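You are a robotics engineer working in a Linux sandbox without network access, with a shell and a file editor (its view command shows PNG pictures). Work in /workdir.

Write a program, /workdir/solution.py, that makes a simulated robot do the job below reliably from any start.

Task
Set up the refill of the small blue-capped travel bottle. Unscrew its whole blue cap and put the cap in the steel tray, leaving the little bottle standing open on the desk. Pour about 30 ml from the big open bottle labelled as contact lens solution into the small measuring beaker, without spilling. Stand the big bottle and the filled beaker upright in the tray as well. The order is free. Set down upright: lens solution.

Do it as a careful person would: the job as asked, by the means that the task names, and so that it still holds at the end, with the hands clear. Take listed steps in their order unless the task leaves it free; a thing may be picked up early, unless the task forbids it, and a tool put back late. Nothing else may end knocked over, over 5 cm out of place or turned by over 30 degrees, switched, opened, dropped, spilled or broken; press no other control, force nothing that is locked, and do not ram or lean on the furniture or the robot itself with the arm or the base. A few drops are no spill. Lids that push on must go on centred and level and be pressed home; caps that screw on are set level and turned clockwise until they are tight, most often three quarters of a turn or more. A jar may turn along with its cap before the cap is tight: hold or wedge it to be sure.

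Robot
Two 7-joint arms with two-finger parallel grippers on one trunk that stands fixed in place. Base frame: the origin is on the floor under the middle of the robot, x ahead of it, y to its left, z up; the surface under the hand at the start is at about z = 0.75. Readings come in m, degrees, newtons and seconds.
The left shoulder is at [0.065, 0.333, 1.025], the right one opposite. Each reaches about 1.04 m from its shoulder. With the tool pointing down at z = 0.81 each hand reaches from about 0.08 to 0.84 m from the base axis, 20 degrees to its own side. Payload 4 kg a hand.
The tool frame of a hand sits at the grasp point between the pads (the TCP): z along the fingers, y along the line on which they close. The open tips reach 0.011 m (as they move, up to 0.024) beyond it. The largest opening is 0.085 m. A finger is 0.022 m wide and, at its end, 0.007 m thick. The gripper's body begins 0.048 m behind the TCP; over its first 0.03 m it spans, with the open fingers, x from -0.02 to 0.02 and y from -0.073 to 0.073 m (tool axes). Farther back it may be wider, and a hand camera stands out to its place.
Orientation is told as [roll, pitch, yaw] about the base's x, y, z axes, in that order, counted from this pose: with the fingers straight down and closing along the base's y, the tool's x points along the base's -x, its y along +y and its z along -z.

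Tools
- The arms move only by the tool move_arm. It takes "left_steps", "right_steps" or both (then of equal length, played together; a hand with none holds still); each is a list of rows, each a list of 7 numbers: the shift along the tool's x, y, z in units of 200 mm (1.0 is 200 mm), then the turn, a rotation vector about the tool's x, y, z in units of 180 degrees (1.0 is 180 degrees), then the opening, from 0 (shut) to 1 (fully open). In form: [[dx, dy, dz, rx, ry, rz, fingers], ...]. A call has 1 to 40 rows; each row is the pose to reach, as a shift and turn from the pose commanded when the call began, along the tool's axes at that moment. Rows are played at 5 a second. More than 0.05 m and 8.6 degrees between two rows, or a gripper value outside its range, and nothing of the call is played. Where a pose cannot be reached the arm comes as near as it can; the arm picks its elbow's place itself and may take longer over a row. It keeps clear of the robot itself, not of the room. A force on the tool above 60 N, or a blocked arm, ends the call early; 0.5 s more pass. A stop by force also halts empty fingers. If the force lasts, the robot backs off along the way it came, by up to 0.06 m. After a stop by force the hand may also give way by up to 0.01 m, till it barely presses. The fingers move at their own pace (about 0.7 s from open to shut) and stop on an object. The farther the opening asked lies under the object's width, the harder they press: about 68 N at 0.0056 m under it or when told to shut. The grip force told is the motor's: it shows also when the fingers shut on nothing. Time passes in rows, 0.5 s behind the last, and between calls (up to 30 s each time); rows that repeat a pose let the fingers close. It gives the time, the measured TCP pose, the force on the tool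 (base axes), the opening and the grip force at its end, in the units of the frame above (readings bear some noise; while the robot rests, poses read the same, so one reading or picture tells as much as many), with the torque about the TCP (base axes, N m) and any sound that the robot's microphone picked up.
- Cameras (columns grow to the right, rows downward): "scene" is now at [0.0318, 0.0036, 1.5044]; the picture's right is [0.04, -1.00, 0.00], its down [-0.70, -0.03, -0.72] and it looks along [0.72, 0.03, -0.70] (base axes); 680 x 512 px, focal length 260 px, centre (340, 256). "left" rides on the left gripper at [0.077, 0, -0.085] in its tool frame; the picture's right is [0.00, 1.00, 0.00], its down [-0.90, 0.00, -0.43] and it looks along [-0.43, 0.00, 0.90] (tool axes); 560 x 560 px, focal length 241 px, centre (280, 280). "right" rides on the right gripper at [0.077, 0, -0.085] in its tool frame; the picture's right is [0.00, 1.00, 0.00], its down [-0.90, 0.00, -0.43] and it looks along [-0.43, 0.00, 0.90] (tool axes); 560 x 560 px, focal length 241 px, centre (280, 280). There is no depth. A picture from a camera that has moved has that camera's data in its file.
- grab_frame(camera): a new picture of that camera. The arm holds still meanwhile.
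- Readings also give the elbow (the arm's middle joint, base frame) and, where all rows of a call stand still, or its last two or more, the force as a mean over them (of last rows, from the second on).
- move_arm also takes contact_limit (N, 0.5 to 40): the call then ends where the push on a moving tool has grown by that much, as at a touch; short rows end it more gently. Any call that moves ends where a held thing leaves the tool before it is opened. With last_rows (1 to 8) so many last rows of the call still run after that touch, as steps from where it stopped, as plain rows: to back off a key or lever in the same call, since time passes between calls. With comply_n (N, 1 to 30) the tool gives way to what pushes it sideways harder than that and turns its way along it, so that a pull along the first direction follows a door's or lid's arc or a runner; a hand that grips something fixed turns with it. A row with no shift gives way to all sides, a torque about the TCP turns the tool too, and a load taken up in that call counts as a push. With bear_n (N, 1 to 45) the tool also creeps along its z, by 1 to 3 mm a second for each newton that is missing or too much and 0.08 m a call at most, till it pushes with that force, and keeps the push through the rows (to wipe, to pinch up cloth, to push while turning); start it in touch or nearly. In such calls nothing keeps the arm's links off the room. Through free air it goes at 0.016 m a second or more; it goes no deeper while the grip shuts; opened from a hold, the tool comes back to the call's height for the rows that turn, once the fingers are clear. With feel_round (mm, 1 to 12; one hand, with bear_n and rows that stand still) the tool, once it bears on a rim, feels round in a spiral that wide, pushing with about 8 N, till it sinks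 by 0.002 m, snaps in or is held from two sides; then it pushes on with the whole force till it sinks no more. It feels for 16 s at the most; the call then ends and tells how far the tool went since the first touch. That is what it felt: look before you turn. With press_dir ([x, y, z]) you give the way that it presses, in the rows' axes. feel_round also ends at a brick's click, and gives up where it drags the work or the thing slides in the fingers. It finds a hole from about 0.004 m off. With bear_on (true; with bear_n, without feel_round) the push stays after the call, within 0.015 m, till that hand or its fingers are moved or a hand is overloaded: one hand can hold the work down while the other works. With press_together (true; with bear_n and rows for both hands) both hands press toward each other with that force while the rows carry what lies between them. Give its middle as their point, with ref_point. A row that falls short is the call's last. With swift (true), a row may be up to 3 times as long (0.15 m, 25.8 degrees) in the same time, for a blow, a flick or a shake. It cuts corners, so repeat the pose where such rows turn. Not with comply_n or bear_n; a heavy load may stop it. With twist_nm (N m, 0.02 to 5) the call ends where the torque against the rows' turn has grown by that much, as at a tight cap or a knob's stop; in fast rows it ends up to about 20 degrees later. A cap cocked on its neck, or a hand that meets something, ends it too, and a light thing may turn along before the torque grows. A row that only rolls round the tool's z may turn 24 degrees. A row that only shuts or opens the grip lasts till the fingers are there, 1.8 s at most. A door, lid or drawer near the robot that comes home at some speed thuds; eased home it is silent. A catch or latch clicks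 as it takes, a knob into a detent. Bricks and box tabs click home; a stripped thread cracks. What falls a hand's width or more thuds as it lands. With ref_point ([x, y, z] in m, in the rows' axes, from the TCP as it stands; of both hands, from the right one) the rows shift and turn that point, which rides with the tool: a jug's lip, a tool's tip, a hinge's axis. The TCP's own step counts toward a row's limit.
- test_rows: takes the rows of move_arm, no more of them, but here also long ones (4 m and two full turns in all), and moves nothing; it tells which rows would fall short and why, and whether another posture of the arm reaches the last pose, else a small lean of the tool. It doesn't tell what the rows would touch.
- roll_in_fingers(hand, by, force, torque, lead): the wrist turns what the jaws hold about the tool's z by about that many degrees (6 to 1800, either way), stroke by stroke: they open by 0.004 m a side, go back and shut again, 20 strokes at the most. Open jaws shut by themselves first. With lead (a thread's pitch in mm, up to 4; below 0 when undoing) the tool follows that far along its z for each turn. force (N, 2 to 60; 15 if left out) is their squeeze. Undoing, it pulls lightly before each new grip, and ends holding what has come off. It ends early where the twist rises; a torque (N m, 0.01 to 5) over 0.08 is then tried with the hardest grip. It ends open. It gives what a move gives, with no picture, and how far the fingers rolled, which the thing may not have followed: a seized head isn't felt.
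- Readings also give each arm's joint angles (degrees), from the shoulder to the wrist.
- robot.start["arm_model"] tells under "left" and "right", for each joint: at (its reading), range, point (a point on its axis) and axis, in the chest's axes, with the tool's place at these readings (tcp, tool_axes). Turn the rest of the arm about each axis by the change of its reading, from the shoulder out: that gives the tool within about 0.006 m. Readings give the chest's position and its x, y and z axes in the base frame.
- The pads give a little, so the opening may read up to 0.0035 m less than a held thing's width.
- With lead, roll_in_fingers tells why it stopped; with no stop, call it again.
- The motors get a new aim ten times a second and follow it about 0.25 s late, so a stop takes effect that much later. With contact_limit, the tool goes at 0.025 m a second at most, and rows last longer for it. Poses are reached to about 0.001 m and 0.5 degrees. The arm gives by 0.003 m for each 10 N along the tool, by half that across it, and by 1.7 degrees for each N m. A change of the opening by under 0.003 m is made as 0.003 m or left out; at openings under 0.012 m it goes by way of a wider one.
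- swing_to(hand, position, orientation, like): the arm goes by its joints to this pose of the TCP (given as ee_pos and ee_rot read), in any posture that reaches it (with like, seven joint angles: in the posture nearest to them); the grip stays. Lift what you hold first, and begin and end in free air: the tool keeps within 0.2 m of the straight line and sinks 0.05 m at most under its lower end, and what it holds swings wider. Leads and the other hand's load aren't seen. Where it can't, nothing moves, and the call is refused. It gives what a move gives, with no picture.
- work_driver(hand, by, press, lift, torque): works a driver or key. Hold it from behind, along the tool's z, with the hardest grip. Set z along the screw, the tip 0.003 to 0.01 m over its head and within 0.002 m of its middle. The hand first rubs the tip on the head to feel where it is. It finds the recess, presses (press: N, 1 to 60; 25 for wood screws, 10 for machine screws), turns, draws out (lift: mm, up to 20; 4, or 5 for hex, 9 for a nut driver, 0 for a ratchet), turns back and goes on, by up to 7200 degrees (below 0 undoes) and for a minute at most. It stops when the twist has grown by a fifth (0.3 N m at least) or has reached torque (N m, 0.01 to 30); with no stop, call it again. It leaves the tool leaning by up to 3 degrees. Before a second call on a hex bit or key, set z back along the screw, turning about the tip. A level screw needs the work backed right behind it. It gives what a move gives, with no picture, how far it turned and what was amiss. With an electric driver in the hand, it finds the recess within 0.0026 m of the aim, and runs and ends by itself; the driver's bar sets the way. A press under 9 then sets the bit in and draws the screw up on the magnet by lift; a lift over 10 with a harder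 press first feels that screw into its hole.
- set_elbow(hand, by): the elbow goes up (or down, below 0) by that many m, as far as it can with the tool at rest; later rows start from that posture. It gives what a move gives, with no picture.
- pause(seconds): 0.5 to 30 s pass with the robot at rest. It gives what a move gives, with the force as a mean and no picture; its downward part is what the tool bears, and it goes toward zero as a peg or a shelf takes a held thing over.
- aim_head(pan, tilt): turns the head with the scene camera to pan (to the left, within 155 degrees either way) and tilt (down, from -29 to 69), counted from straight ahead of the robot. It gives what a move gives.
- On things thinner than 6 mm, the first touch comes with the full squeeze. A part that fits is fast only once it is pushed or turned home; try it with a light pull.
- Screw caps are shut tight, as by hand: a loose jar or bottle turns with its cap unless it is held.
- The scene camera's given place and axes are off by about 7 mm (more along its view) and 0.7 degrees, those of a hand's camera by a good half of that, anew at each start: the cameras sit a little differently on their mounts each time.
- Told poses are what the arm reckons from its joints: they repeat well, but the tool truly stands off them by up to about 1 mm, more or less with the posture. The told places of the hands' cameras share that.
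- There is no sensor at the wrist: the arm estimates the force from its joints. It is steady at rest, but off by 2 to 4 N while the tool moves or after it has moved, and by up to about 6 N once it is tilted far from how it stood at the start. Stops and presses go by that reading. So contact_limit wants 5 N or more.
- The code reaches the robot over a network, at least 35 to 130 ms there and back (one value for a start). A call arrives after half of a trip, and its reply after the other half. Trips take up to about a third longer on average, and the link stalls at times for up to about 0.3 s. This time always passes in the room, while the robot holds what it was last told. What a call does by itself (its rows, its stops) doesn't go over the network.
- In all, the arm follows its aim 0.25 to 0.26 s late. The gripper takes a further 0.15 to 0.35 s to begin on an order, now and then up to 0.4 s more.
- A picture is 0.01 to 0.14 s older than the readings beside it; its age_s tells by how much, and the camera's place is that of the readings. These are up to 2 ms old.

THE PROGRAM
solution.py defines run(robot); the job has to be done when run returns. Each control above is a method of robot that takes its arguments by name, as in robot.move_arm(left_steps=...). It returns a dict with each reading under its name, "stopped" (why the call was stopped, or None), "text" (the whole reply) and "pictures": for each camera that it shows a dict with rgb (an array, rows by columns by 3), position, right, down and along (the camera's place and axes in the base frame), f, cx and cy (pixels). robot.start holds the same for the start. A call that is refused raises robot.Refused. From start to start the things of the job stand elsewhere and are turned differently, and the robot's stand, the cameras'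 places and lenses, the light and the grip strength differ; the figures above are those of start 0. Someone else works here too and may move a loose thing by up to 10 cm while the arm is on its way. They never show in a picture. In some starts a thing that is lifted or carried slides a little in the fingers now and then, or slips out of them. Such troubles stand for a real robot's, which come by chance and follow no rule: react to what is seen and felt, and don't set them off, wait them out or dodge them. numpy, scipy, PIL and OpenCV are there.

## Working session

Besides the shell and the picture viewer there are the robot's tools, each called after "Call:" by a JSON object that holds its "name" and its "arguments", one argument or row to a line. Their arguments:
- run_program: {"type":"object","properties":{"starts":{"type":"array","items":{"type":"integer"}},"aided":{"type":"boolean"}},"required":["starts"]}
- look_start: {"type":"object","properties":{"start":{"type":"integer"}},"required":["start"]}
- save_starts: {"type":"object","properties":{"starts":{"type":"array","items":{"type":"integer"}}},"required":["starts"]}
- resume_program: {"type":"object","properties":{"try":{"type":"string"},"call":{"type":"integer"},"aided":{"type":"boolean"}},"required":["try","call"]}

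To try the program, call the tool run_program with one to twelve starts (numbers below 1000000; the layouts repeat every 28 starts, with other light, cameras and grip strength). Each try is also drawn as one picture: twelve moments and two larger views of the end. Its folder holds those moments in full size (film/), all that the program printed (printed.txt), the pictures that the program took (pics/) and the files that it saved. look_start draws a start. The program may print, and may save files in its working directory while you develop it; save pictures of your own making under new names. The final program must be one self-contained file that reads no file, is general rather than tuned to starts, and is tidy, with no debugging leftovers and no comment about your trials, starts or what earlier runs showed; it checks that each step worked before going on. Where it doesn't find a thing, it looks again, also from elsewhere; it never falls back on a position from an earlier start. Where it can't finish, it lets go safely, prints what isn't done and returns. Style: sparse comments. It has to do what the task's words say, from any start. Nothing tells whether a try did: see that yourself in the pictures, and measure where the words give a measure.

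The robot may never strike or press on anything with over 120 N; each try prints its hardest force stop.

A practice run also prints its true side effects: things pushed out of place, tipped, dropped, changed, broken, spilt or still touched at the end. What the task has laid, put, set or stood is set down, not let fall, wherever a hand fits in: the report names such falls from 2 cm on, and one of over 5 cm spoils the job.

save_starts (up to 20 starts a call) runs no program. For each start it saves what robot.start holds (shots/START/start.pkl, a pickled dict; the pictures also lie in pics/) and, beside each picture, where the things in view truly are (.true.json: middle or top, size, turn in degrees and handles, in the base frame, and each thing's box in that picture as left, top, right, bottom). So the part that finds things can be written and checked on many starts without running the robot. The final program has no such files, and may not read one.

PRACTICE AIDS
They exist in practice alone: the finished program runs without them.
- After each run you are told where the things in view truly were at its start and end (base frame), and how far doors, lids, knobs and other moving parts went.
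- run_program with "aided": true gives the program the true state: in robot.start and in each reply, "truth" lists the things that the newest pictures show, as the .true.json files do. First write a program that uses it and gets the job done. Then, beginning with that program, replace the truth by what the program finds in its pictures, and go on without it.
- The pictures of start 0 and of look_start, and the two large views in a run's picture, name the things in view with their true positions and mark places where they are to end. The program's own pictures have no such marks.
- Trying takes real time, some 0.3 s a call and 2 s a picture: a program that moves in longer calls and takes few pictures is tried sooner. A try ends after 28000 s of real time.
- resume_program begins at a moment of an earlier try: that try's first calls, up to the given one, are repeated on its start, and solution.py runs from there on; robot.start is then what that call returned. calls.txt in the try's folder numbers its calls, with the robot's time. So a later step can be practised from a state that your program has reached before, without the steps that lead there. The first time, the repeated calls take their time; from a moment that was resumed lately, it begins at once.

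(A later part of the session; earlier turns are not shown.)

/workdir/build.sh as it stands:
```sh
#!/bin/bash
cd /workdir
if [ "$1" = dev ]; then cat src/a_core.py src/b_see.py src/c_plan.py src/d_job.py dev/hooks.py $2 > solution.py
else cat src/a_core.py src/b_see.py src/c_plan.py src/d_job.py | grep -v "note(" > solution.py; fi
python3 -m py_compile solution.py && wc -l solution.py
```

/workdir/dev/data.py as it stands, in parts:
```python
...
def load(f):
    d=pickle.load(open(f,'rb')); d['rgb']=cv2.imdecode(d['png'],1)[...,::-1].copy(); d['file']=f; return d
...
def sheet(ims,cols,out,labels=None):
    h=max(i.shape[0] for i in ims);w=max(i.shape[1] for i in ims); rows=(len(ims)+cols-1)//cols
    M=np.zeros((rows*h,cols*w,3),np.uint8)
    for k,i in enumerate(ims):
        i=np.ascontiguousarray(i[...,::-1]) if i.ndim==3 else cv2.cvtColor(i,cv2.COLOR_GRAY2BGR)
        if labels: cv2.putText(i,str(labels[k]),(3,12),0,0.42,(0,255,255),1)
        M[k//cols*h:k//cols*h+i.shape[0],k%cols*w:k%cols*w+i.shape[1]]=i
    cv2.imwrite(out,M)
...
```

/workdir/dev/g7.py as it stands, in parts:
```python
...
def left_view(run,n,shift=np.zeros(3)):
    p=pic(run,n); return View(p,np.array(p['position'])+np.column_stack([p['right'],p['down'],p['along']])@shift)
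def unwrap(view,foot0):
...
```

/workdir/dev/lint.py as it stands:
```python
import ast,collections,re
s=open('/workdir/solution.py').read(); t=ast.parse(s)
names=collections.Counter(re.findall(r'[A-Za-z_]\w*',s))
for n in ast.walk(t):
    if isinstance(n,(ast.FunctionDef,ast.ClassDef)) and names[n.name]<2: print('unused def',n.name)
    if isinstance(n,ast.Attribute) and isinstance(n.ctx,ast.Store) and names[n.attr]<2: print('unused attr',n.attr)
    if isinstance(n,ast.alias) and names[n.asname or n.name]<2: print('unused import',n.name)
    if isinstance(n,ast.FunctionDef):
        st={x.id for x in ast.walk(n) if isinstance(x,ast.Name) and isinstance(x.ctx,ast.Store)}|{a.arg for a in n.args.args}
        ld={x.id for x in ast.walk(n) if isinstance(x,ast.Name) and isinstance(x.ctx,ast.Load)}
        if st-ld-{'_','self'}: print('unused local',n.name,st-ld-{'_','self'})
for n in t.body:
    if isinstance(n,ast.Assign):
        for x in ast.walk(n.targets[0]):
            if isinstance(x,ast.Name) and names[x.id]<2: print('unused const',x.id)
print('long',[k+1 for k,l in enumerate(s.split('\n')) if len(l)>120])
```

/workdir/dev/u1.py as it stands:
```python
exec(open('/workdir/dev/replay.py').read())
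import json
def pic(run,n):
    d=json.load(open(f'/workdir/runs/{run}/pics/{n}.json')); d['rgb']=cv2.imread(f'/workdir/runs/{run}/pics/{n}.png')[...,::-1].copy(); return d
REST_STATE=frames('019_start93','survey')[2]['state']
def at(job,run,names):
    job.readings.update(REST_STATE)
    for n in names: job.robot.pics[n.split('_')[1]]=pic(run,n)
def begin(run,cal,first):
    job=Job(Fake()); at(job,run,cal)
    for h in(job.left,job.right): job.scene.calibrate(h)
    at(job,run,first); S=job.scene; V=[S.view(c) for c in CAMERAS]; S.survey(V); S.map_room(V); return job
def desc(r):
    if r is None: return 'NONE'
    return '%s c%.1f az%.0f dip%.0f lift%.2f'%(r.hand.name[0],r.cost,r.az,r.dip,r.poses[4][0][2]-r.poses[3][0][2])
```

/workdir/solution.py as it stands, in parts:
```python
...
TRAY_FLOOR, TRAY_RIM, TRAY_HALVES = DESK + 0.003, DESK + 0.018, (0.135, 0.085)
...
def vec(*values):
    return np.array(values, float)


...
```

```bash
cd /workdir && ./build.sh && python3 dev/lint.py; wc -l solution.py; cp solution.py dev/final_v5.py; diff dev/final_v4.py dev/final_v5.py
```

```text
1642 solution.py
unused def run
long []
1642 solution.py
281a282,285
>     @property
>     def top(self):
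>         return self.foot + self.axes[:, 2] * self.thing.height
> 
286c290
<         return np.linalg.norm(self.offset) > (0.015 if self.thing.kind == "bottle" else 0.008)
---
>         return np.linalg.norm(self.offset) > (0.015 if self.thing.kind in ("bottle", "vial") else 0.008)
293,296c297,300
<         """Like corrected, but also makes up for a clear pivoting of the tall bottle between the fingers."""
<         pivot, top = self.pivot - self.first_pivot, self.foot + self.axes[:, 2] * self.thing.height
<         R = pose[1] @ turn((0, 1, 0), -pivot * (abs(pivot) > 3 and self.thing.kind == "bottle"))
<         return self.corrected((pose[0] + (pose[1] - R) @ top, R))
---
>         """Like corrected, but also makes up for a clear pivoting of a bottle between the fingers."""
>         pivot = self.pivot - self.first_pivot
>         R = pose[1] @ turn((0, 1, 0), -max(pivot, -10) * (abs(pivot) > 3 and self.thing.kind != "beaker"))
>         return self.corrected((pose[0] + (pose[1] - R) @ self.top, R))
730a735,739
> def body_match(s):
>     """The bottom and the shoulder of the little bottle, as they show between the fingers."""
>     return 0.3 * s.edge(s.half(circle(0.0005, 0.0135), 1)[:, 2:-2]) + 0.2 * s.edge(s.half(circle(0.0553, 0.0139), 1))
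> 
> 
742c751,756
< HELD_MATCHES = {"bottle": neck_match, "beaker": beaker_match, "travel": lid_match}
---
> HELD_MATCHES = {
>     "bottle": neck_match,
>     "beaker": beaker_match,
>     "travel": lambda s: 0.4 * lid_match(s) + 0.3 * s.edge(loop(circle(0.0893, 0.0116)), COLOUR) + 0.6 * body_match(s),
>     "vial": lambda s: 0.5 * s.edge(loop(circle(0.0795, 0.0094))) + body_match(s),
> }
976,977c990,993
<         axes, closing = R @ hold.axes, R[:, 1]
<         shifts = np.array([axes[:, 2], np.cross(closing, axes[:, 2]), closing / 2]) * 0.002
---
>         height, axis, closing = hold.thing.height, hold.axes[:, 2], R[:, 1]
>         hinge, steps, near, wide = height, (0.002, 0.002, 0.001, 3), [4, 4, 1, 6], [13, 5, 0, 4]
>         if hold.thing.kind in ("travel", "vial"):
>             hinge, steps, near, wide = -hold.foot @ axis, (0.002, 0.0015, 0.0005, 1), [2, 1, 1, 6], [7, 1, 1, 36]
979,982c995,1002
<         for offset, reach in ((hold.offset, [4, 4, 1, 6]), (hold.axes[:, 2] * -0.02, [13, 5, 0, 4])):
<             shift, turned, score = settle(view, HELD_MATCHES[hold.thing.kind], (p + R @ (hold.foot + offset), axes),
<                                           hold.thing.height, shifts, [closing * 3], reach)
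<             pivot = Rotation.from_matrix(turned @ axes.T).as_rotvec(degrees=True) @ closing
---
>         for offset, pivot, reach in ((hold.offset, hold.pivot, near), (axis * steps[0] * (3 - wide[0]), 0.0, wide)):
>             axes = turn(closing, pivot) @ R @ hold.axes
>             foot = p + R @ (hold.top + offset) - axes[:, 2] * height
>             shifts = np.diag(steps[:3]) @ [axes[:, 2], np.cross(closing, axes[:, 2]), closing]
>             shift, turned, score = settle(view, HELD_MATCHES[hold.thing.kind], (foot, axes), hinge, shifts,
>                                           [closing * steps[3]], reach)
>             shift += (turned - axes)[:, 2] * (height - hinge)
>             pivot += Rotation.from_matrix(turned @ axes.T).as_rotvec(degrees=True) @ closing
1398c1418
<         held = self.set_down(hand, route.poses[6])
---
>         held = self.set_down(hand, hand.hold.righted(route.poses[6]))
1414c1434,1439
<     def unscrew(self, foot, axes):
---
>     def held_foot(self, axes):
>         """The foot of the bottle in the left hand, by where its top is seen; the last of the axes points down it."""
>         (p, R), hold = self.left.pose, self.left.hold
>         return p + R @ (hold.top + hold.offset) + axes[:, 2] * hold.thing.height
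> 
>     def unscrew(self, axes):
1416c1441
<         right, balls = self.right, self.left.balls()
---
>         right, balls, foot = self.right, self.left.balls(), self.held_foot(axes)
1425,1426c1450,1451
<         foot = foot + self.left.pose[1] @ self.left.hold.offset
<         first, last = unscrewing_poses(self.scene.centre_cap("right", foot, axes * [-1, 1, -1]), axes)[2:4]
---
>         foot = self.scene.centre_cap("right", self.held_foot(axes), axes * [-1, 1, -1])
>         first, last = unscrewing_poses(foot, axes)[2:4]
1463,1464c1488,1490
<         foot = left.pose[0] + left.pose[1] @ left.hold.foot
<         self.unscrew(foot, station.spin @ aim(station.az, 90))
---
>         if left.misses(left.hold.righted(route.poses[6])) > 0.005:
>             left.go([left.hold.righted(route.poses[6])], stride=0.005, twist=3.5)
>         self.unscrew(station.spin @ aim(station.az, 90))
1468d1493
<         left.hold.watched = False
1491c1516,1517
<             tilt = min(tilt + 1.5, np.mean(brims or [brim]) + self.poured / BRIM_SHIFT + BEYOND_BRIM)
---
>             step = 1.5 if self.poured < AMOUNT - 2 * ON_THE_WAY else 0.8
>             tilt = min(tilt + step, np.mean(brims or [brim]) + self.poured / BRIM_SHIFT + BEYOND_BRIM)
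```

Call:
{"name": "run_program", "arguments": {
  "starts": [148,149,150,151,152,153,154,155,156,157,158,159]
}}

```text
start 148: the program ran to its end; ended at 415 s after 233 calls; force stops 0; side effects: none; picture: runs/042_start148/film.png
truly, at the start (base frame, m): blue-capped travel bottle middle [0.831, -0.005, 0.79], turned -80.0 degrees; steel tray top [0.472, -0.1, 0.753], turned -92.0 degrees; lens solution bottle middle [0.717, -0.248, 0.856], turned 131.0 degrees; measuring beaker middle [0.596, 0.127, 0.781], turned 80.0 degrees; steel tray middle [0.472, -0.1, 0.759], turned -90.0 degrees
truly, at the end (base frame, m): blue-capped travel bottle middle [0.829, -0.005, 0.79], turned -86.0 degrees; steel tray top [0.471, -0.1, 0.753], turned -92.0 degrees; lens solution bottle middle [0.498, -0.161, 0.86], turned 90.0 degrees; measuring beaker middle [0.454, -0.019, 0.785], turned 81.0 degrees; blue flip lid middle [0.433, -0.184, 0.776], turned to -0.0 degrees (shut 0.0, open 150.0); bottle cap middle [0.434, -0.184, 0.764], turned -90.0 degrees
truly, parts that move: blue flip lid turns from 0 (shut) to 150 (open) degrees: -0 at the start, -0 to 0.5 on the way, -0 at the end; pump head slides from 0 (shut) to 13 (open) mm: -0 at the start, -0 to -0 on the way, -0 at the end; pink flip lid turns from 0 (shut) to 150 (open) degrees: -0 at the start, -0 to -0 on the way, -0 at the end
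The beaker holds about 35 ml.

start 149: the program ran to its end; ended at 413 s after 230 calls; force stops 0; side effects: none; picture: runs/042_start149/film.png
truly, at the start (base frame, m): blue-capped travel bottle middle [0.829, 0.129, 0.79], turned -80.0 degrees; steel tray top [0.47, 0.033, 0.753], turned -92.0 degrees; lens solution bottle middle [0.6, -0.184, 0.856], turned -34.0 degrees; measuring beaker middle [0.556, 0.275, 0.781], turned 52.0 degrees; steel tray middle [0.47, 0.033, 0.759], turned -90.0 degrees; funnel middle [0.65, 0.479, 0.781], turned -50.0 degrees
truly, at the end (base frame, m): blue-capped travel bottle middle [0.832, 0.127, 0.79], turned -81.0 degrees; steel tray top [0.47, 0.033, 0.753], turned -92.0 degrees; lens solution bottle middle [0.503, -0.031, 0.86], turned -80.0 degrees; measuring beaker middle [0.456, 0.109, 0.785], turned 52.0 degrees
truly, parts that move: blue flip lid turns from 0 (shut) to 150 (open) degrees: -0 at the start, -0 to 0.6 on the way, -0 at the end; pump head slides from 0 (shut) to 13 (open) mm: -0 at the start, -0 to -0 on the way, -0 at the end; pink flip lid turns from 0 (shut) to 150 (open) degrees: -0 at the start, -0 to -0 on the way, -0 at the end
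The beaker holds about 34 ml.

start 150: the program ran to its end; ended at 1207 s after 564 calls; force stops 0; side effects: none; picture: runs/042_start150/film.png
truly, at the start (base frame, m): blue-capped travel bottle middle [0.929, 0.004, 0.79], turned -80.0 degrees; steel tray top [0.57, -0.092, 0.753], turned -92.0 degrees; lens solution bottle middle [0.914, -0.236, 0.856], turned 1.0 degrees; measuring beaker middle [0.538, 0.153, 0.781], turned 142.0 degrees; steel tray middle [0.57, -0.092, 0.759], turned -90.0 degrees
truly, at the end (base frame, m): blue-capped travel bottle middle [0.923, 0.002, 0.79], turned -14.0 degrees; steel tray top [0.57, -0.092, 0.753], turned -92.0 degrees; lens solution bottle middle [0.59, -0.153, 0.86], turned 90.0 degrees; measuring beaker middle [0.547, -0.017, 0.785], turned 143.0 degrees
truly, parts that move: blue flip lid turns from 0 (shut) to 150 (open) degrees: -0 at the start, -0 to 1.9 on the way, -0 at the end; pump head slides from 0 (shut) to 13 (open) mm: -0 at the start, -0 to -0 on the way, -0 at the end
Trouble: the left hand did not get there (stopped in row 1 (left hand): the held thing left the tool; the commanded pose is now the measured one)
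Trouble: the right hand did not get there (stopped in row 1 (right hand): the held thing left the tool; the commanded pose is now the measured one)
Trouble: the vial has slid in the fingers
Trouble: the left hand did not get there (out of reach)
Trouble: the bottle has slid in the fingers
The beaker holds about 31 ml.

start 151: the program ran to its end; ended at 396 s after 222 calls; force stops 0; side effects: none; picture: runs/042_start151/film.png
truly, at the start (base frame, m): blue-capped travel bottle middle [0.879, -0.081, 0.79], turned -80.0 degrees; steel tray top [0.52, -0.177, 0.753], turned -92.0 degrees; lens solution bottle middle [0.82, -0.021, 0.856], turned 102.0 degrees; measuring beaker middle [0.792, -0.24, 0.781], turned -50.0 degrees; steel tray middle [0.52, -0.177, 0.759], turned -90.0 degrees
truly, at the end (base frame, m): blue-capped travel bottle middle [0.879, -0.081, 0.79], turned -78.0 degrees; steel tray top [0.52, -0.177, 0.753], turned -92.0 degrees; lens solution bottle middle [0.542, -0.24, 0.86], turned 90.0 degrees; measuring beaker middle [0.497, -0.102, 0.785], turned -80.0 degrees; blue flip lid middle [0.479, -0.194, 0.776], turned to -0.0 degrees (shut 0.0, open 150.0); bottle cap middle [0.479, -0.194, 0.764], turned -147.0 degrees; steel tray middle [0.52, -0.177, 0.759], turned -90.0 degrees
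truly, parts that move: pump head slides from 0 (shut) to 13 (open) mm: -0 at the start, -0 to -0 on the way, -0 at the end; blue flip lid turns from 0 (shut) to 150 (open) degrees: -0 at the start, -0 to 2.9 on the way, -0 at the end
The beaker holds about 28 ml.

start 152: the program ran to its end; ended at 391 s after 222 calls; force stops 0; side effects: none; picture: runs/042_start152/film.png
truly, at the start (base frame, m): blue-capped travel bottle middle [0.852, 0.045, 0.79], turned -80.0 degrees; steel tray top [0.493, -0.05, 0.753], turned -92.0 degrees; lens solution bottle middle [0.751, -0.033, 0.856], turned 55.0 degrees; measuring beaker middle [0.557, 0.253, 0.781], turned 130.0 degrees; steel tray middle [0.493, -0.05, 0.759], turned -90.0 degrees
truly, at the end (base frame, m): blue-capped travel bottle middle [0.852, 0.046, 0.79], turned -81.0 degrees; steel tray top [0.493, -0.05, 0.753], turned -92.0 degrees; lens solution bottle middle [0.525, -0.109, 0.86], turned 90.0 degrees; measuring beaker middle [0.477, 0.028, 0.785], turned 131.0 degrees
truly, parts that move: blue flip lid turns from 0 (shut) to 150 (open) degrees: -0 at the start, -0 to -0 on the way, -0 at the end; pump head slides from 0 (shut) to 13 (open) mm: -0 at the start, -0 to -0 on the way, -0 at the end
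The beaker holds about 29 ml.

start 153: the program ran to its end; ended at 443 s after 233 calls; force stops 0; side effects: none; picture: runs/042_start153/film.png
truly, at the start (base frame, m): blue-capped travel bottle middle [0.929, 0.148, 0.79], turned -80.0 degrees; steel tray top [0.57, 0.053, 0.753], turned -92.0 degrees; lens solution bottle middle [0.878, -0.077, 0.856], turned -97.0 degrees; measuring beaker middle [0.802, 0.112, 0.781], turned 82.0 degrees; steel tray middle [0.57, 0.053, 0.759], turned -90.0 degrees
truly, at the end (base frame, m): blue-capped travel bottle middle [0.931, 0.147, 0.79], turned -81.0 degrees; steel tray top [0.57, 0.053, 0.753], turned -92.0 degrees; lens solution bottle middle [0.594, -0.01, 0.86], turned -89.0 degrees; measuring beaker middle [0.55, 0.13, 0.785], turned 83.0 degrees
truly, parts that move: blue flip lid turns from 0 (shut) to 150 (open) degrees: -0 at the start, -0 to 0.5 on the way, -0 at the end; pump head slides from 0 (shut) to 13 (open) mm: -0 at the start, -0 to -0 on the way, -0 at the end
The beaker holds about 32 ml.

start 154: the program ran to its end; ended at 417 s after 231 calls; force stops 0; side effects: none; picture: runs/042_start154/film.png
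truly, at the start (base frame, m): blue-capped travel bottle middle [0.944, 0.045, 0.79], turned -80.0 degrees; steel tray top [0.585, -0.05, 0.753], turned -92.0 degrees; lens solution bottle middle [0.94, -0.141, 0.856], turned 103.0 degrees; measuring beaker middle [0.798, -0.087, 0.781], turned 84.0 degrees; steel tray middle [0.585, -0.05, 0.759], turned -90.0 degrees
truly, at the end (base frame, m): blue-capped travel bottle middle [0.946, 0.044, 0.79], turned -80.0 degrees; steel tray top [0.585, -0.05, 0.753], turned -92.0 degrees; lens solution bottle middle [0.607, -0.113, 0.86], turned 92.0 degrees; measuring beaker middle [0.56, 0.025, 0.785], turned 84.0 degrees
truly, parts that move: pump head slides from 0 (shut) to 13 (open) mm: -0 at the start, -0 to -0 on the way, -0 at the end; blue flip lid turns from 0 (shut) to 150 (open) degrees: -0 at the start, -0 to 1.3 on the way, -0 at the end
The beaker holds about 29 ml.

start 155: the program ran to its end; ended at 432 s after 240 calls; force stops 0; side effects: none; picture: runs/042_start155/film.png
truly, at the start (base frame, m): blue-capped travel bottle middle [0.879, 0.101, 0.79], turned -80.0 degrees; steel tray top [0.52, 0.006, 0.753], turned -92.0 degrees; lens solution bottle middle [0.798, 0.041, 0.856], turned 12.0 degrees; measuring beaker middle [0.805, -0.062, 0.781], turned 155.0 degrees; steel tray middle [0.52, 0.006, 0.759], turned -90.0 degrees
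truly, at the end (base frame, m): blue-capped travel bottle middle [0.87, 0.104, 0.79], turned -91.0 degrees; steel tray top [0.52, 0.006, 0.753], turned -92.0 degrees; lens solution bottle middle [0.545, -0.058, 0.86], turned 90.0 degrees; measuring beaker middle [0.5, 0.079, 0.785], turned 152.0 degrees
truly, parts that move: pump head slides from 0 (shut) to 13 (open) mm: -0 at the start, -0 to -0 on the way, -0 at the end; blue flip lid turns from 0 (shut) to 150 (open) degrees: -0 at the start, -0 to 1.8 on the way, -0 at the end; pink flip lid turns from 0 (shut) to 150 (open) degrees: -0 at the start, -0 to -0 on the way, -0 at the end
The beaker holds about 31 ml.

start 156: the program ran to its end; ended at 417 s after 246 calls; force stops 0; side effects: none; picture: runs/042_start156/film.png
truly, at the start (base frame, m): blue-capped travel bottle middle [0.829, -0.062, 0.79], turned -80.0 degrees; steel tray top [0.47, -0.157, 0.753], turned -92.0 degrees; lens solution bottle middle [0.847, -0.33, 0.856], turned 7.0 degrees; measuring beaker middle [0.84, 0.047, 0.781], turned -165.0 degrees; steel tray middle [0.47, -0.157, 0.759], turned -90.0 degrees; screw pump middle [0.78, -0.277, 0.767], turned 172.0 degrees
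truly, at the end (base frame, m): blue-capped travel bottle middle [0.829, -0.064, 0.79], turned -90.0 degrees; steel tray top [0.47, -0.157, 0.753], turned -92.0 degrees; lens solution bottle middle [0.491, -0.225, 0.86], turned 85.0 degrees; measuring beaker middle [0.448, -0.081, 0.785], turned 166.0 degrees; steel tray middle [0.47, -0.157, 0.759], turned -90.0 degrees
truly, parts that move: blue flip lid turns from 0 (shut) to 150 (open) degrees: -0 at the start, -0 to 3.2 on the way, -0 at the end; pump head slides from 0 (shut) to 13 (open) mm: -0 at the start, -0 to -0 on the way, -0 at the end
The beaker holds about 29 ml.

start 157: the program ran to its end; ended at 513 s after 287 calls; force stops 0; side effects: none; picture: runs/042_start157/film.png
truly, at the start (base frame, m): blue-capped travel bottle middle [0.879, 0.218, 0.79], turned -80.0 degrees; steel tray top [0.52, 0.123, 0.753], turned -92.0 degrees; lens solution bottle middle [0.936, 0.071, 0.856], turned -71.0 degrees; measuring beaker middle [0.891, 0.302, 0.781], turned 65.0 degrees; funnel middle [0.7, 0.529, 0.781], turned -50.0 degrees
truly, at the end (base frame, m): blue-capped travel bottle middle [0.883, 0.217, 0.79], turned -75.0 degrees; steel tray top [0.52, 0.123, 0.753], turned -92.0 degrees; lens solution bottle middle [0.548, 0.063, 0.86], turned -88.0 degrees; measuring beaker middle [0.504, 0.197, 0.785], turned 42.0 degrees
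truly, parts that move: blue flip lid turns from 0 (shut) to 150 (open) degrees: -0 at the start, -0 to -0 on the way, -0 at the end; pump head slides from 0 (shut) to 13 (open) mm: -0 at the start, -0 to -0 on the way, -0 at the end; pink flip lid turns from 0 (shut) to 150 (open) degrees: -0 at the start, -0 to -0 on the way, -0 at the end
Trouble: the left hand did not get there (stopped in row 1 (left hand): the held thing left the tool; the commanded pose is now the measured one)
The beaker holds about 30 ml.

start 158: the program ran to its end; ended at 870 s after 440 calls; force stops 0; side effects: none; picture: runs/042_start158/film.png
truly, at the start (base frame, m): blue-capped travel bottle middle [0.806, 0.095, 0.79], turned -80.0 degrees; steel tray top [0.447, 0.0, 0.753], turned -92.0 degrees; lens solution bottle middle [0.705, -0.106, 0.856], turned 118.0 degrees; measuring beaker middle [0.716, 0.32, 0.781], turned 85.0 degrees; steel tray middle [0.447, 0.0, 0.759], turned -90.0 degrees
truly, at the end (base frame, m): blue-capped travel bottle middle [0.802, 0.096, 0.79], turned -90.0 degrees; steel tray top [0.446, 0.0, 0.753], turned -92.0 degrees; lens solution bottle middle [0.474, -0.05, 0.86], turned 90.0 degrees; measuring beaker middle [0.429, 0.082, 0.785], turned 83.0 degrees
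truly, parts that move: blue flip lid turns from 0 (shut) to 150 (open) degrees: -0 at the start, -0 to 1.9 on the way, -0 at the end; pump head slides from 0 (shut) to 13 (open) mm: -0 at the start, -0 to -0 on the way, -0 at the end; pink flip lid turns from 0 (shut) to 150 (open) degrees: -0 at the start, -0 to -0 on the way, -0 at the end
Trouble: the left hand did not get there (stopped in row 7 (left hand): the held thing left the tool; the commanded pose is now the measured one)
Trouble: the vial has slid in the fingers
Trouble: the left hand did not get there (stopped in row 9 (left hand): the held thing left the tool; the commanded pose is now the measured one)
Trouble: the beaker is not where it was
Trouble: the beaker has slid in the fingers
The beaker holds about 31 ml.

start 159: the program ran to its end; ended at 424 s after 240 calls; force stops 0; side effects: none; picture: runs/042_start159/film.png
truly, at the start (base frame, m): blue-capped travel bottle middle [0.929, 0.056, 0.79], turned -80.0 degrees; steel tray top [0.57, -0.04, 0.753], turned -92.0 degrees; lens solution bottle middle [0.849, -0.227, 0.856], turned -14.0 degrees; measuring beaker middle [0.688, 0.266, 0.781], turned -123.0 degrees; steel tray middle [0.57, -0.04, 0.759], turned -90.0 degrees; screw pump middle [0.67, 0.004, 0.769], turned -136.0 degrees; pump head middle [0.764, -0.091, 0.764], slid to -0.0 (shut 0.0, open 0.013)
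truly, at the end (base frame, m): blue-capped travel bottle middle [0.93, 0.056, 0.79], turned -91.0 degrees; steel tray top [0.57, -0.04, 0.753], turned -92.0 degrees; lens solution bottle middle [0.594, -0.106, 0.86], turned -87.0 degrees; measuring beaker middle [0.545, 0.034, 0.785], turned -123.0 degrees
truly, parts that move: pump head slides from 0 (shut) to 13 (open) mm: -0 at the start, -0 to -0 on the way, -0 at the end; blue flip lid turns from 0 (shut) to 150 (open) degrees: -0 at the start, -0 to -0 on the way, -0 at the end; pink flip lid turns from 0 (shut) to 150 (open) degrees: -0 at the start, -0 to -0 on the way, -0 at the end
The beaker holds about 29 ml.
```

```bash
cd /workdir && python3 dev/ends.py 042; cat dev/ends.py; cat dev/g9.py; ls runs/042_start150
```

```text
import sys,glob,json,re,cv2,numpy as np
tiles=[]
for d in sorted(glob.glob(f'/workdir/runs/{sys.argv[1]}_*')):
    fs=sorted(glob.glob(d+'/pics/*_scene.png'),key=lambda f:int(f.split('/')[-1].split('_')[0])); f=fs[-1]
    im=cv2.imread(f); 
    t=cv2.resize(im[170:370,240:440],(400,400),interpolation=cv2.INTER_CUBIC)
    t=np.uint8(255*(t/255.)**0.75)
    cv2.putText(t,d.split('start')[-1],(4,22),0,0.8,(0,255,255),2); tiles.append(t)
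while len(tiles)%4: tiles.append(tiles[0]*0)
cv2.imwrite('/workdir/v/a.png',np.vstack([np.hstack(tiles[i:i+4]) for i in range(0,len(tiles),4)]))
from g7 import *
import glob,re
def readings(run):
    L=[l.split() for l in open(f'/workdir/runs/{run}/calls.txt')]
    t=[0]+[float(l[1]) for l in L]; dur=[t[i+1]-t[i] for i in range(len(L))]
    grabs=[i for i,l in enumerate(L) if l[3]=='grab_frame']
    names=sorted(f.split('/')[-1][:-4] for f in glob.glob(f'/workdir/runs/{run}/pics/*.png'))[3:]
    out=[]
    for i,n in zip(grabs,names):
        if n.endswith('left'):
            p=json.load(open(f'/workdir/runs/{run}/pics/{n}.json'))
            if abs(p['right'][2])>0.6: out.append((n,dur[i-1]))
    return out
FOOT={136:(.453,.139),137:(.454,.023),138:(.499,.2),139:(.446,.125),140:(.452,.186),141:(.497,.135),142:(.461,.027),143:(.501,.128),144:(.55,.152),145:(.452,-.03),146:(.451,.095),147:(.447,.112)}
ims=[];lab=[]
for s,f in FOOT.items():
    run=f'038_start{s}'; R=[r for r in readings(run)]; row=[]; last=None
    for n,d in R:
        if d<3.9: continue
        im,ml,sc=unwrap(left_view(run,n),vec(*f,TRAY_FLOOR)); row.append('%.1fs:%.1f'%(d,ml)); last=im
    print(s,row); ims.append(last); lab.append(f'{s} {ml:.1f}')
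sheet(ims,6,'/workdir/v/a.png',lab)
calls.txt
film
film.png
pics
printed.txt
solution.py
```

View /workdir/v/a.png

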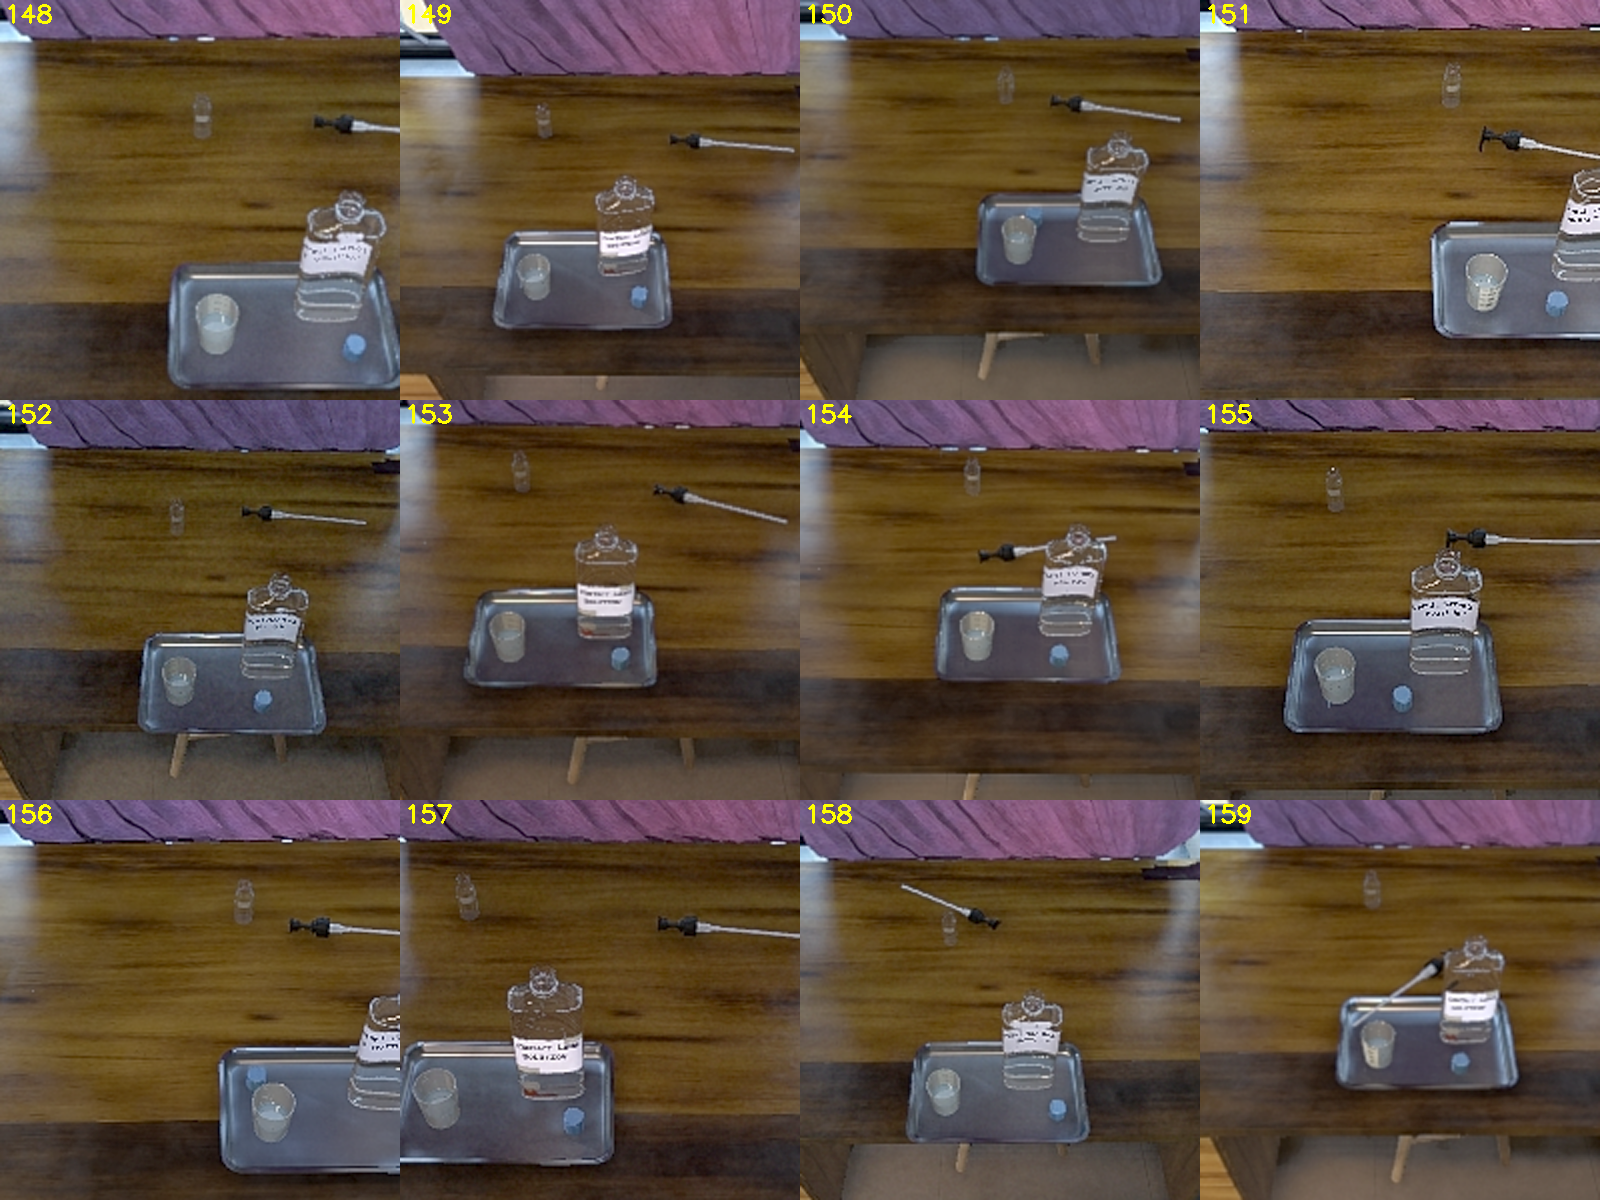

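```bash
cd /workdir/dev && cat > g10.py <<'EOF'
from g7 import *
import glob,re
def readings(run):
    L=[l.split() for l in open(f'/workdir/runs/{run}/calls.txt')]
    t=[0]+[float(l[1]) for l in L]; dur=[t[i+1]-t[i] for i in range(len(L))]
    grabs=[i for i,l in enumerate(L) if l[3]=='grab_frame']
    names=sorted(f.split('/')[-1][:-4] for f in glob.glob(f'/workdir/runs/{run}/pics/*.png'))[3:]
    out=[]
    for i,n in zip(grabs,names):
        if n.endswith('left'):
            p=json.load(open(f'/workdir/runs/{run}/pics/{n}.json'))
            if abs(p['right'][2])>0.6: out.append((n,dur[i-1]))
    return out
FOOT={148:(.454,-.019),149:(.456,.109),150:(.547,-.017),151:(.497,-.102),152:(.477,.028),153:(.55,.13),154:(.56,.025),155:(.5,.079),156:(.448,-.081),157:(.504,.197),158:(.429,.082),159:(.545,.034)}
ims=[];lab=[]
for s,f in FOOT.items():
    run=f'042_start{s}'; R=[r for r in readings(run)]; row=[]; last=None
    for n,d in R:
        if d<3.9: continue
        im,ml,sc=unwrap(left_view(run,n),vec(*f,TRAY_FLOOR)); row.append('%.1fs:%.1f'%(d,ml)); last=im
    print(s,row); ims.append(last); lab.append(f'{s} {ml:.1f}')
sheet(ims,6,'/workdir/v/a.png',lab)
EOF
python3 g10.py; cd ..; grep -n "def pour\|def dose\|def fill" solution.py; sed -n 1492,1580p solution.py; grep -n "^AMOUNT\|^ON_THE_WAY\|^BRIM\|^BEYOND" solution.py
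```

```text
148 ['4.5s:0.9', '5.6s:0.9', '6.1s:0.4', '6.1s:2.0', '6.4s:16.6', '6.3s:26.0', '5.2s:35.3']
149 ['4.2s:0.4', '5.6s:0.4', '6.0s:0.0', '6.0s:9.8', '6.2s:20.3', '5.2s:27.2', '4.8s:34.1']
150 ['4.1s:0.0', '4.2s:0.0', '5.7s:0.0', '6.1s:0.0', '6.0s:0.0', '6.5s:0.0', '6.3s:0.0', '6.8s:0.0', '6.8s:2.0', '6.8s:15.6', '4.4s:16.1', '5.5s:15.6', '6.0s:16.1', '5.9s:16.1', '6.3s:16.1', '6.3s:17.1', '6.0s:25.5', '5.6s:31.2']
151 ['4.4s:0.0', '5.5s:0.0', '6.0s:0.0', '5.9s:1.4', '6.4s:17.1', '6.0s:28.9']
152 ['4.4s:0.9', '5.5s:1.4', '6.2s:0.9', '6.0s:7.7', '5.9s:20.3', '5.1s:28.9']
153 ['4.4s:0.0', '5.6s:0.0', '6.0s:0.4', '6.1s:0.0', '6.5s:6.1', '6.6s:16.1', '6.2s:23.2', '5.3s:28.3', '5.4s:32.4']
154 ['4.2s:0.0', '5.6s:0.0', '5.9s:0.0', '6.0s:0.0', '6.4s:5.1', '6.4s:15.6', '6.1s:24.9', '5.3s:28.9']
155 ['4.1s:0.0', '5.5s:0.0', '5.7s:0.0', '5.9s:0.0', '6.5s:0.0', '6.5s:9.3', '6.3s:12.9', '6.6s:22.0', '6.1s:23.7', '5.9s:26.6', '5.9s:31.2']
156 ['4.4s:0.0', '5.4s:0.0', '5.8s:0.0', '5.9s:0.0', '6.3s:0.0', '6.3s:2.0', '6.4s:15.0', '6.7s:28.9']
157 ['4.2s:0.0', '5.6s:0.0', '6.0s:0.0', '5.9s:2.5', '6.1s:14.0', '6.3s:24.9', '5.3s:30.1']
158 ['4.2s:0.0', '5.6s:0.0', '6.1s:2.0', '6.0s:17.1', '5.6s:31.2']
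159 ['4.3s:0.0', '5.6s:0.0', '5.9s:0.0', '5.7s:3.5', '5.9s:14.0', '6.3s:15.0', '6.2s:17.6', '6.0s:23.7', '5.2s:28.9']
1229:    def pouring_pose(self, grasp, toward, spin, tilt):
1532:    def pour(self, route):
        self.scene.doubted.add("vial")
        self.things["vial"] = left.hold.thing = Thing("vial", self.things.pop("travel").foot)
        right.hold = Hold(Thing("cap", right.pose[0] - UP * 0.022), right.pose, 0.04)
        if right.is_empty():
            raise Trouble("the cap has slipped out of the fingers")
        self.lay_cap()
        self.rest(right)
        self.put_back(left)
        left.go([backed(grasp, 0.06)], stride=0.015)
        self.scene.look("vial", "left")
        left.go([backed(grasp, 0.12), raised(backed(grasp, 0.12))])

    def read_beaker(self):
        view = self.scene.view("left", masked=False)
        self.poured = self.scene.gauge(view)
        if not self.check_hold(self.left, view):
            raise Trouble("the mouth of the bottle is not to be seen")

    def meter(self, at):
        """Tips the bottle over and back, a little farther each time, and reads the beaker in between."""
        left, tilt, brim, brims = self.left, FIRST_TILT - 1.5, STEEPEST_TILT, []
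        self.read_beaker()
        while self.poured < AMOUNT - 0.6 * ON_THE_WAY:
            dwell = int(np.clip(0.65 * (AMOUNT - self.poured) - ON_THE_WAY, 0, 6 * (brim < STEEPEST_TILT)))
            step = 1.5 if self.poured < AMOUNT - 2 * ON_THE_WAY else 0.8
            tilt = min(tilt + step, np.mean(brims or [brim]) + self.poured / BRIM_SHIFT + BEYOND_BRIM)
            if tilt > STEEPEST_TILT:
                raise Trouble("no more comes out of the bottle")
            start = left.hold.corrected(at(READING_TILT))
            if left.misses(start) > 0.002:
                left.go([start], stride=0.005)
            eased = (1 - np.cos(np.linspace(0, np.pi, 6 + int((tilt - READING_TILT) / 3))[1:])) / 2
            shares = [*eased, *[1.0] * dwell, *(1 - eased), 0.0, 0.0]
            left.trace(start, [left.hold.corrected(at(READING_TILT + (tilt - READING_TILT) * t)) for t in shares])
            before = self.poured
            self.read_beaker()
            dose = max(self.poured - before, 0.0)
            brim = tilt - before / BRIM_SHIFT - BEYOND_BRIM * np.sqrt(dose / (dwell + ON_THE_WAY))
            brims = brims[-2:] + [brim] if dose > 1.5 else []

    def pour(self, route):
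        grasp = self.take(route)
        as_seen = self.things["bottle"].foot - grasp[1] @ self.left.hold.foot, grasp[1]

        def at(tilt):
            return self.pouring_pose(as_seen, route.toward, route.spin, tilt)

        self.carry(self.left, [raised(grasp, route.poses[4][0][2]), route.poses[5], at(45), at(65), at(READING_TILT)])
        self.meter(at)
        self.put_back(self.left)
        self.left.go([backed(grasp, 0.12), raised(backed(grasp, 0.12))], stride=0.02)

    def steps_left(self):
        """(what, the things it needs, plan, do) for all that is not done yet, in the order preferred."""
        steps, filled = [], self.poured > AMOUNT - 3
        for kind in ("travel", "beaker"):
            if kind in self.scene.seen and self.things[kind].lying:
                plan = functools.partial(self.plan_raising, kind, self.desk_spots(self.things[kind].foot))
                steps.append((f"stand the {kind} up again", [], plan, self.put))
        if "travel" in self.scene.kinds:
            steps.append(("unscrew the cap", ["travel"], self.plan_cap, self.uncap))
        else:
            if not (self.cap_is_laid and self.in_tray("cap")):
                steps.append(("put the cap in the tray", ["cap"], self.plan_loose_cap, self.put))
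            if not self.scene.stands("vial") or np.linalg.norm(self.things["vial"].foot - self.home) > 0.03:
                plan = functools.partial(self.plan_homecoming, self.home)
                steps.append(("stand the little bottle on its spot", [], plan, self.put))
        done = {"bottle": self.in_tray("bottle") if filled else self.bottle_is_staged(),
                "beaker": self.in_tray("beaker")}
        if not done["bottle"]:
            steps.append(("stand the big bottle in the tray", ["bottle"], self.plan_bottle, self.put))
        if not done["beaker"]:
            steps.append(("stand the beaker in the tray", ["beaker"], self.plan_beaker, self.put))
        if any(self.cap_crowds(kind) for kind in STAGE if not done[kind]):
            steps.append(("move the cap aside", ["cap"], functools.partial(self.plan_loose_cap, 4.0), self.put))
        if not filled:
            steps.append(("pour 30 ml", ["bottle", "beaker"], self.plan_pour, self.pour))
        return steps

    def next_step(self):
        """The first step that has plenty of room, else the one that has the most."""
        found = []
        for what, needs, plan, do in self.steps_left():
            if not all(map(self.scene.stands, needs)) or self.tries[what] >= 10 or found and do == self.pour:
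                continue
            route = plan()
            if route:
                route.cost += 1.5 * max(self.tries[what] - 1, 0)
                found.append((route, what, do))
1297:AMOUNT, READING_TILT, FIRST_TILT, STEEPEST_TILT = 30.0, 78.0, 87.0, 112.0
1299:BEYOND_BRIM, ON_THE_WAY = 2.4, 3.7
1301:BRIM_SHIFT = 17.0
```

```bash
cd /workdir && sed -n 270,305p solution.py; grep -n "def gauge" -A42 solution.py; sed -n 1229,1242p solution.py; sed -n 1295,1303p solution.py; cat dev/g7.py
```

```text
        self.__dict__.update(notes)


class Hold:
    """A thing in the fingers: its place in the tool frame, how far off that it is seen, and the way it came."""

    def __init__(self, thing, grasp, opening, watched=False):
        self.thing, self.opening, self.watched, self.trail = thing, opening, watched, [grasp]
        self.foot, self.axes = (thing.bottom - grasp[0]) @ grasp[1], grasp[1].T @ thing.axes
        self.balls, self.offset = in_tool(thing.balls(), grasp), np.zeros(3)
        self.pivot = self.first_pivot = 0.0

    @property
    def top(self):
        return self.foot + self.axes[:, 2] * self.thing.height

    def take_as_seen(self):
        self.foot, self.offset, self.first_pivot = self.foot + self.offset, np.zeros(3), self.pivot

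    def has_slid(self):
        return np.linalg.norm(self.offset) > (0.015 if self.thing.kind in ("bottle", "vial") else 0.008)

    def corrected(self, pose):
        """The pose that makes up for how far the thing's top has slid."""
        return pose[0] - pose[1] @ self.offset, pose[1]

    def righted(self, pose):
        """Like corrected, but also makes up for a clear pivoting of a bottle between the fingers."""
        pivot = self.pivot - self.first_pivot
        R = pose[1] @ turn((0, 1, 0), -max(pivot, -10) * (abs(pivot) > 3 and self.thing.kind != "beaker"))
        return self.corrected((pose[0] + (pose[1] - R) @ self.top, R))


def crowding(clearance):
    return 6.0 * np.clip(1 - clearance / 0.03, 0, None) ** 2

1017:    def gauge(self, view):
1018-        """The millilitres in the beaker, from the highest level edge on its far wall. Notes where it stands."""
1019-        beaker = self.things["beaker"]
1020-        shift, _, score = settle(view, rim_match, (beaker.foot, np.eye(3)), 0.0, np.eye(3) * 0.0015, [], [7, 7, 2])
1021-        if score < 0.55:
1022-            self.doubted.add("beaker")
1023-            raise Trouble("the beaker is not under the bottle")
1024-        foot = beaker.foot + shift
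1025-        beaker.foot = vec(*foot[:2], beaker.foot[2])
1026-        heights = np.arange(-0.004, 0.046, 0.0004)
1027-        angles = np.radians(bearing(foot - view.position) + np.linspace(-50, 50, 41))
1028-        radii = 0.0202 + 0.071 * heights[:, None]
1029-        wall = foot + np.dstack([radii * np.cos(angles), radii * np.sin(angles), heights[:, None] + 0 * angles])
1030-        wall = np.log(view.sample(cv2.GaussianBlur(view.rgb, (0, 0), 0.6), wall) + 10)
1031-        steps = np.percentile(np.linalg.norm(ndimage.gaussian_filter(wall, (2, 2, 0), (1, 0, 0)), axis=2), 40, axis=1)
1032-        level = heights[steps > 0.015].max(initial=0.0) - 0.0012
1033-        return float(np.interp(level, list(MARKS.values()), list(MARKS)))
1034-
1035-
1036-# How each thing is gripped: height of the grip, how far short of its axis, opening on the way in, width.
1037-GRIPS = {
1038-    "neck": (0.206, 0.0, 0.06, 0.027),
1039-    "body": (0.145, 0.008, FULL_GAP, 0.043),
1040-    "beaker": (0.049, 0.002, 0.076, 0.049),
1041-    "travel": (0.036, 0.008, 0.06, 0.028),
1042-    "cap": (0.026, 0.0, 0.05, 0.025),
1043-}
1044-LIFT = 0.046
1045-CAP_GRIP, STROKE, PITCH = 0.087, 60, 0.003
1046-MOUTH, MOUTH_RADIUS = 0.212, 0.011
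1047-# Where things stand for the pour: ahead and to the left of the tray's middle.
1048-STAGE = {"bottle": (0.025, -0.062), "beaker": (-0.02, 0.075)}
1049-# Where both hands get at a thing easily, counted in the same way.
1050-OPEN_GROUND = (0.17, 0.1)
1051-
1052-
1053-def grip_pose(grip, thing, az, dip):
1054-    """For a thing that lies, dip is what it will be once the thing stands."""
1055-    height, short = GRIPS[grip][:2]
1056-    if thing.lying:
1057-        return thing.foot + heading(thing.yaw) * (height - thing.height / 2) + UP * 0.028, aim(az, 90 + dip)
1058-    return thing.foot + UP * height - heading(az) * short, aim(az, dip)
1059-
    def pouring_pose(self, grasp, toward, spin, tilt):
        """The tool pose that holds the bottle, turned by spin and tilted, with its lip just over the beaker."""
        bottle, beaker = self.things["bottle"], self.things["beaker"]
        axes = turn(heading(toward + 90), tilt) @ turn(UP, spin)
        lip = axes @ UP * MOUTH + turn(heading(toward + 90), tilt) @ heading(toward) * MOUTH_RADIUS
        clear_of_desk = DESK + 0.04 + 0.045 * np.sin(np.radians(tilt)) + lip[2]
        height = max(beaker.foot[2] + beaker.height + 0.016, clear_of_desk)
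        foot = vec(*beaker.foot[:2], height) - heading(toward) * 0.008 - lip
        return carried(grasp, bottle.foot, foot, axes)

    def plan_pour(self):
        if not (self.bottle_is_staged() and self.in_tray("beaker")):
            return None
        bottle, beaker, routes = self.things["bottle"], self.things["beaker"], []


AMOUNT, READING_TILT, FIRST_TILT, STEEPEST_TILT = 30.0, 78.0, 87.0, 112.0
# Tipped so far beyond its brim, the bottle gives about 1 ml a row, and so many more on the way there and back.
BEYOND_BRIM, ON_THE_WAY = 2.4, 3.7
# The brim recedes by a degree for so many ml.
BRIM_SHIFT = 17.0
DESK_PLACES = ((0.6, 0.15), (0.85, 0.2), (0.75, -0.2))

from u1 import *
def left_view(run,n,shift=np.zeros(3)):
    p=pic(run,n); return View(p,np.array(p['position'])+np.column_stack([p['right'],p['down'],p['along']])@shift)
def unwrap(view,foot0):
    shift,_,score=settle(view,rim_match,(foot0,np.eye(3)),0.0,np.eye(3)*0.0015,[],[9,9,5]); foot=foot0+shift
    H=np.arange(0.046,-0.004,-0.0001); A=np.radians(bearing(foot-view.position)+np.linspace(-70,70,300)); rad=0.0202+0.071*H[:,None]
    im=view.sample(view.rgb,foot+np.dstack([rad*np.cos(A),rad*np.sin(A),H[:,None]+0*A])); med=np.median(im)
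    im=np.uint8(np.clip((im-med)*2+140,0,255)).copy()
    for h in range(0,46,5): y=int((46-h)*10); cv2.line(im,(0,y),(12,y),(255,0,0),1); cv2.putText(im,str(h),(14,y+4),0,0.4,(255,0,0))
    heights = np.arange(-0.004, 0.046, 0.0004)
    angles = np.radians(bearing(foot - view.position) + np.linspace(-50, 50, 41))
    radii = 0.0202 + 0.071 * heights[:, None]
    wall = foot + np.dstack([radii * np.cos(angles), radii * np.sin(angles), heights[:, None] + 0 * angles])
    wall = np.log(view.sample(cv2.GaussianBlur(view.rgb, (0, 0), 0.6), wall) + 10)
    steps = np.percentile(np.linalg.norm(ndimage.gaussian_filter(wall, (2, 2, 0), (1, 0, 0)), axis=2), 40, axis=1)
    level = heights[steps > 0.015].max(initial=0.0) - 0.0012
    pts=np.int32(np.column_stack([200+np.clip(steps*2000,0,99),(0.046-heights)*10000])); cv2.polylines(im,[pts],False,(0,200,0)); cv2.line(im,(230,0),(230,499),(0,0,255),1)
    return im,float(np.interp(level, list(MARKS.values()), list(MARKS))),score
if __name__=='__main__':
    ims=[];lab=[]
    for n in ('270','277','279','281'):
        im,ml,sc=unwrap(left_view('026_start115',n+'_left'),vec(0.502,0.129,TRAY_FLOOR)); ims.append(im); lab.append('%s %.1f %.2f'%(n,ml,sc))
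    sheet(ims,4,'/workdir/v/a.png',lab); print(lab)
```

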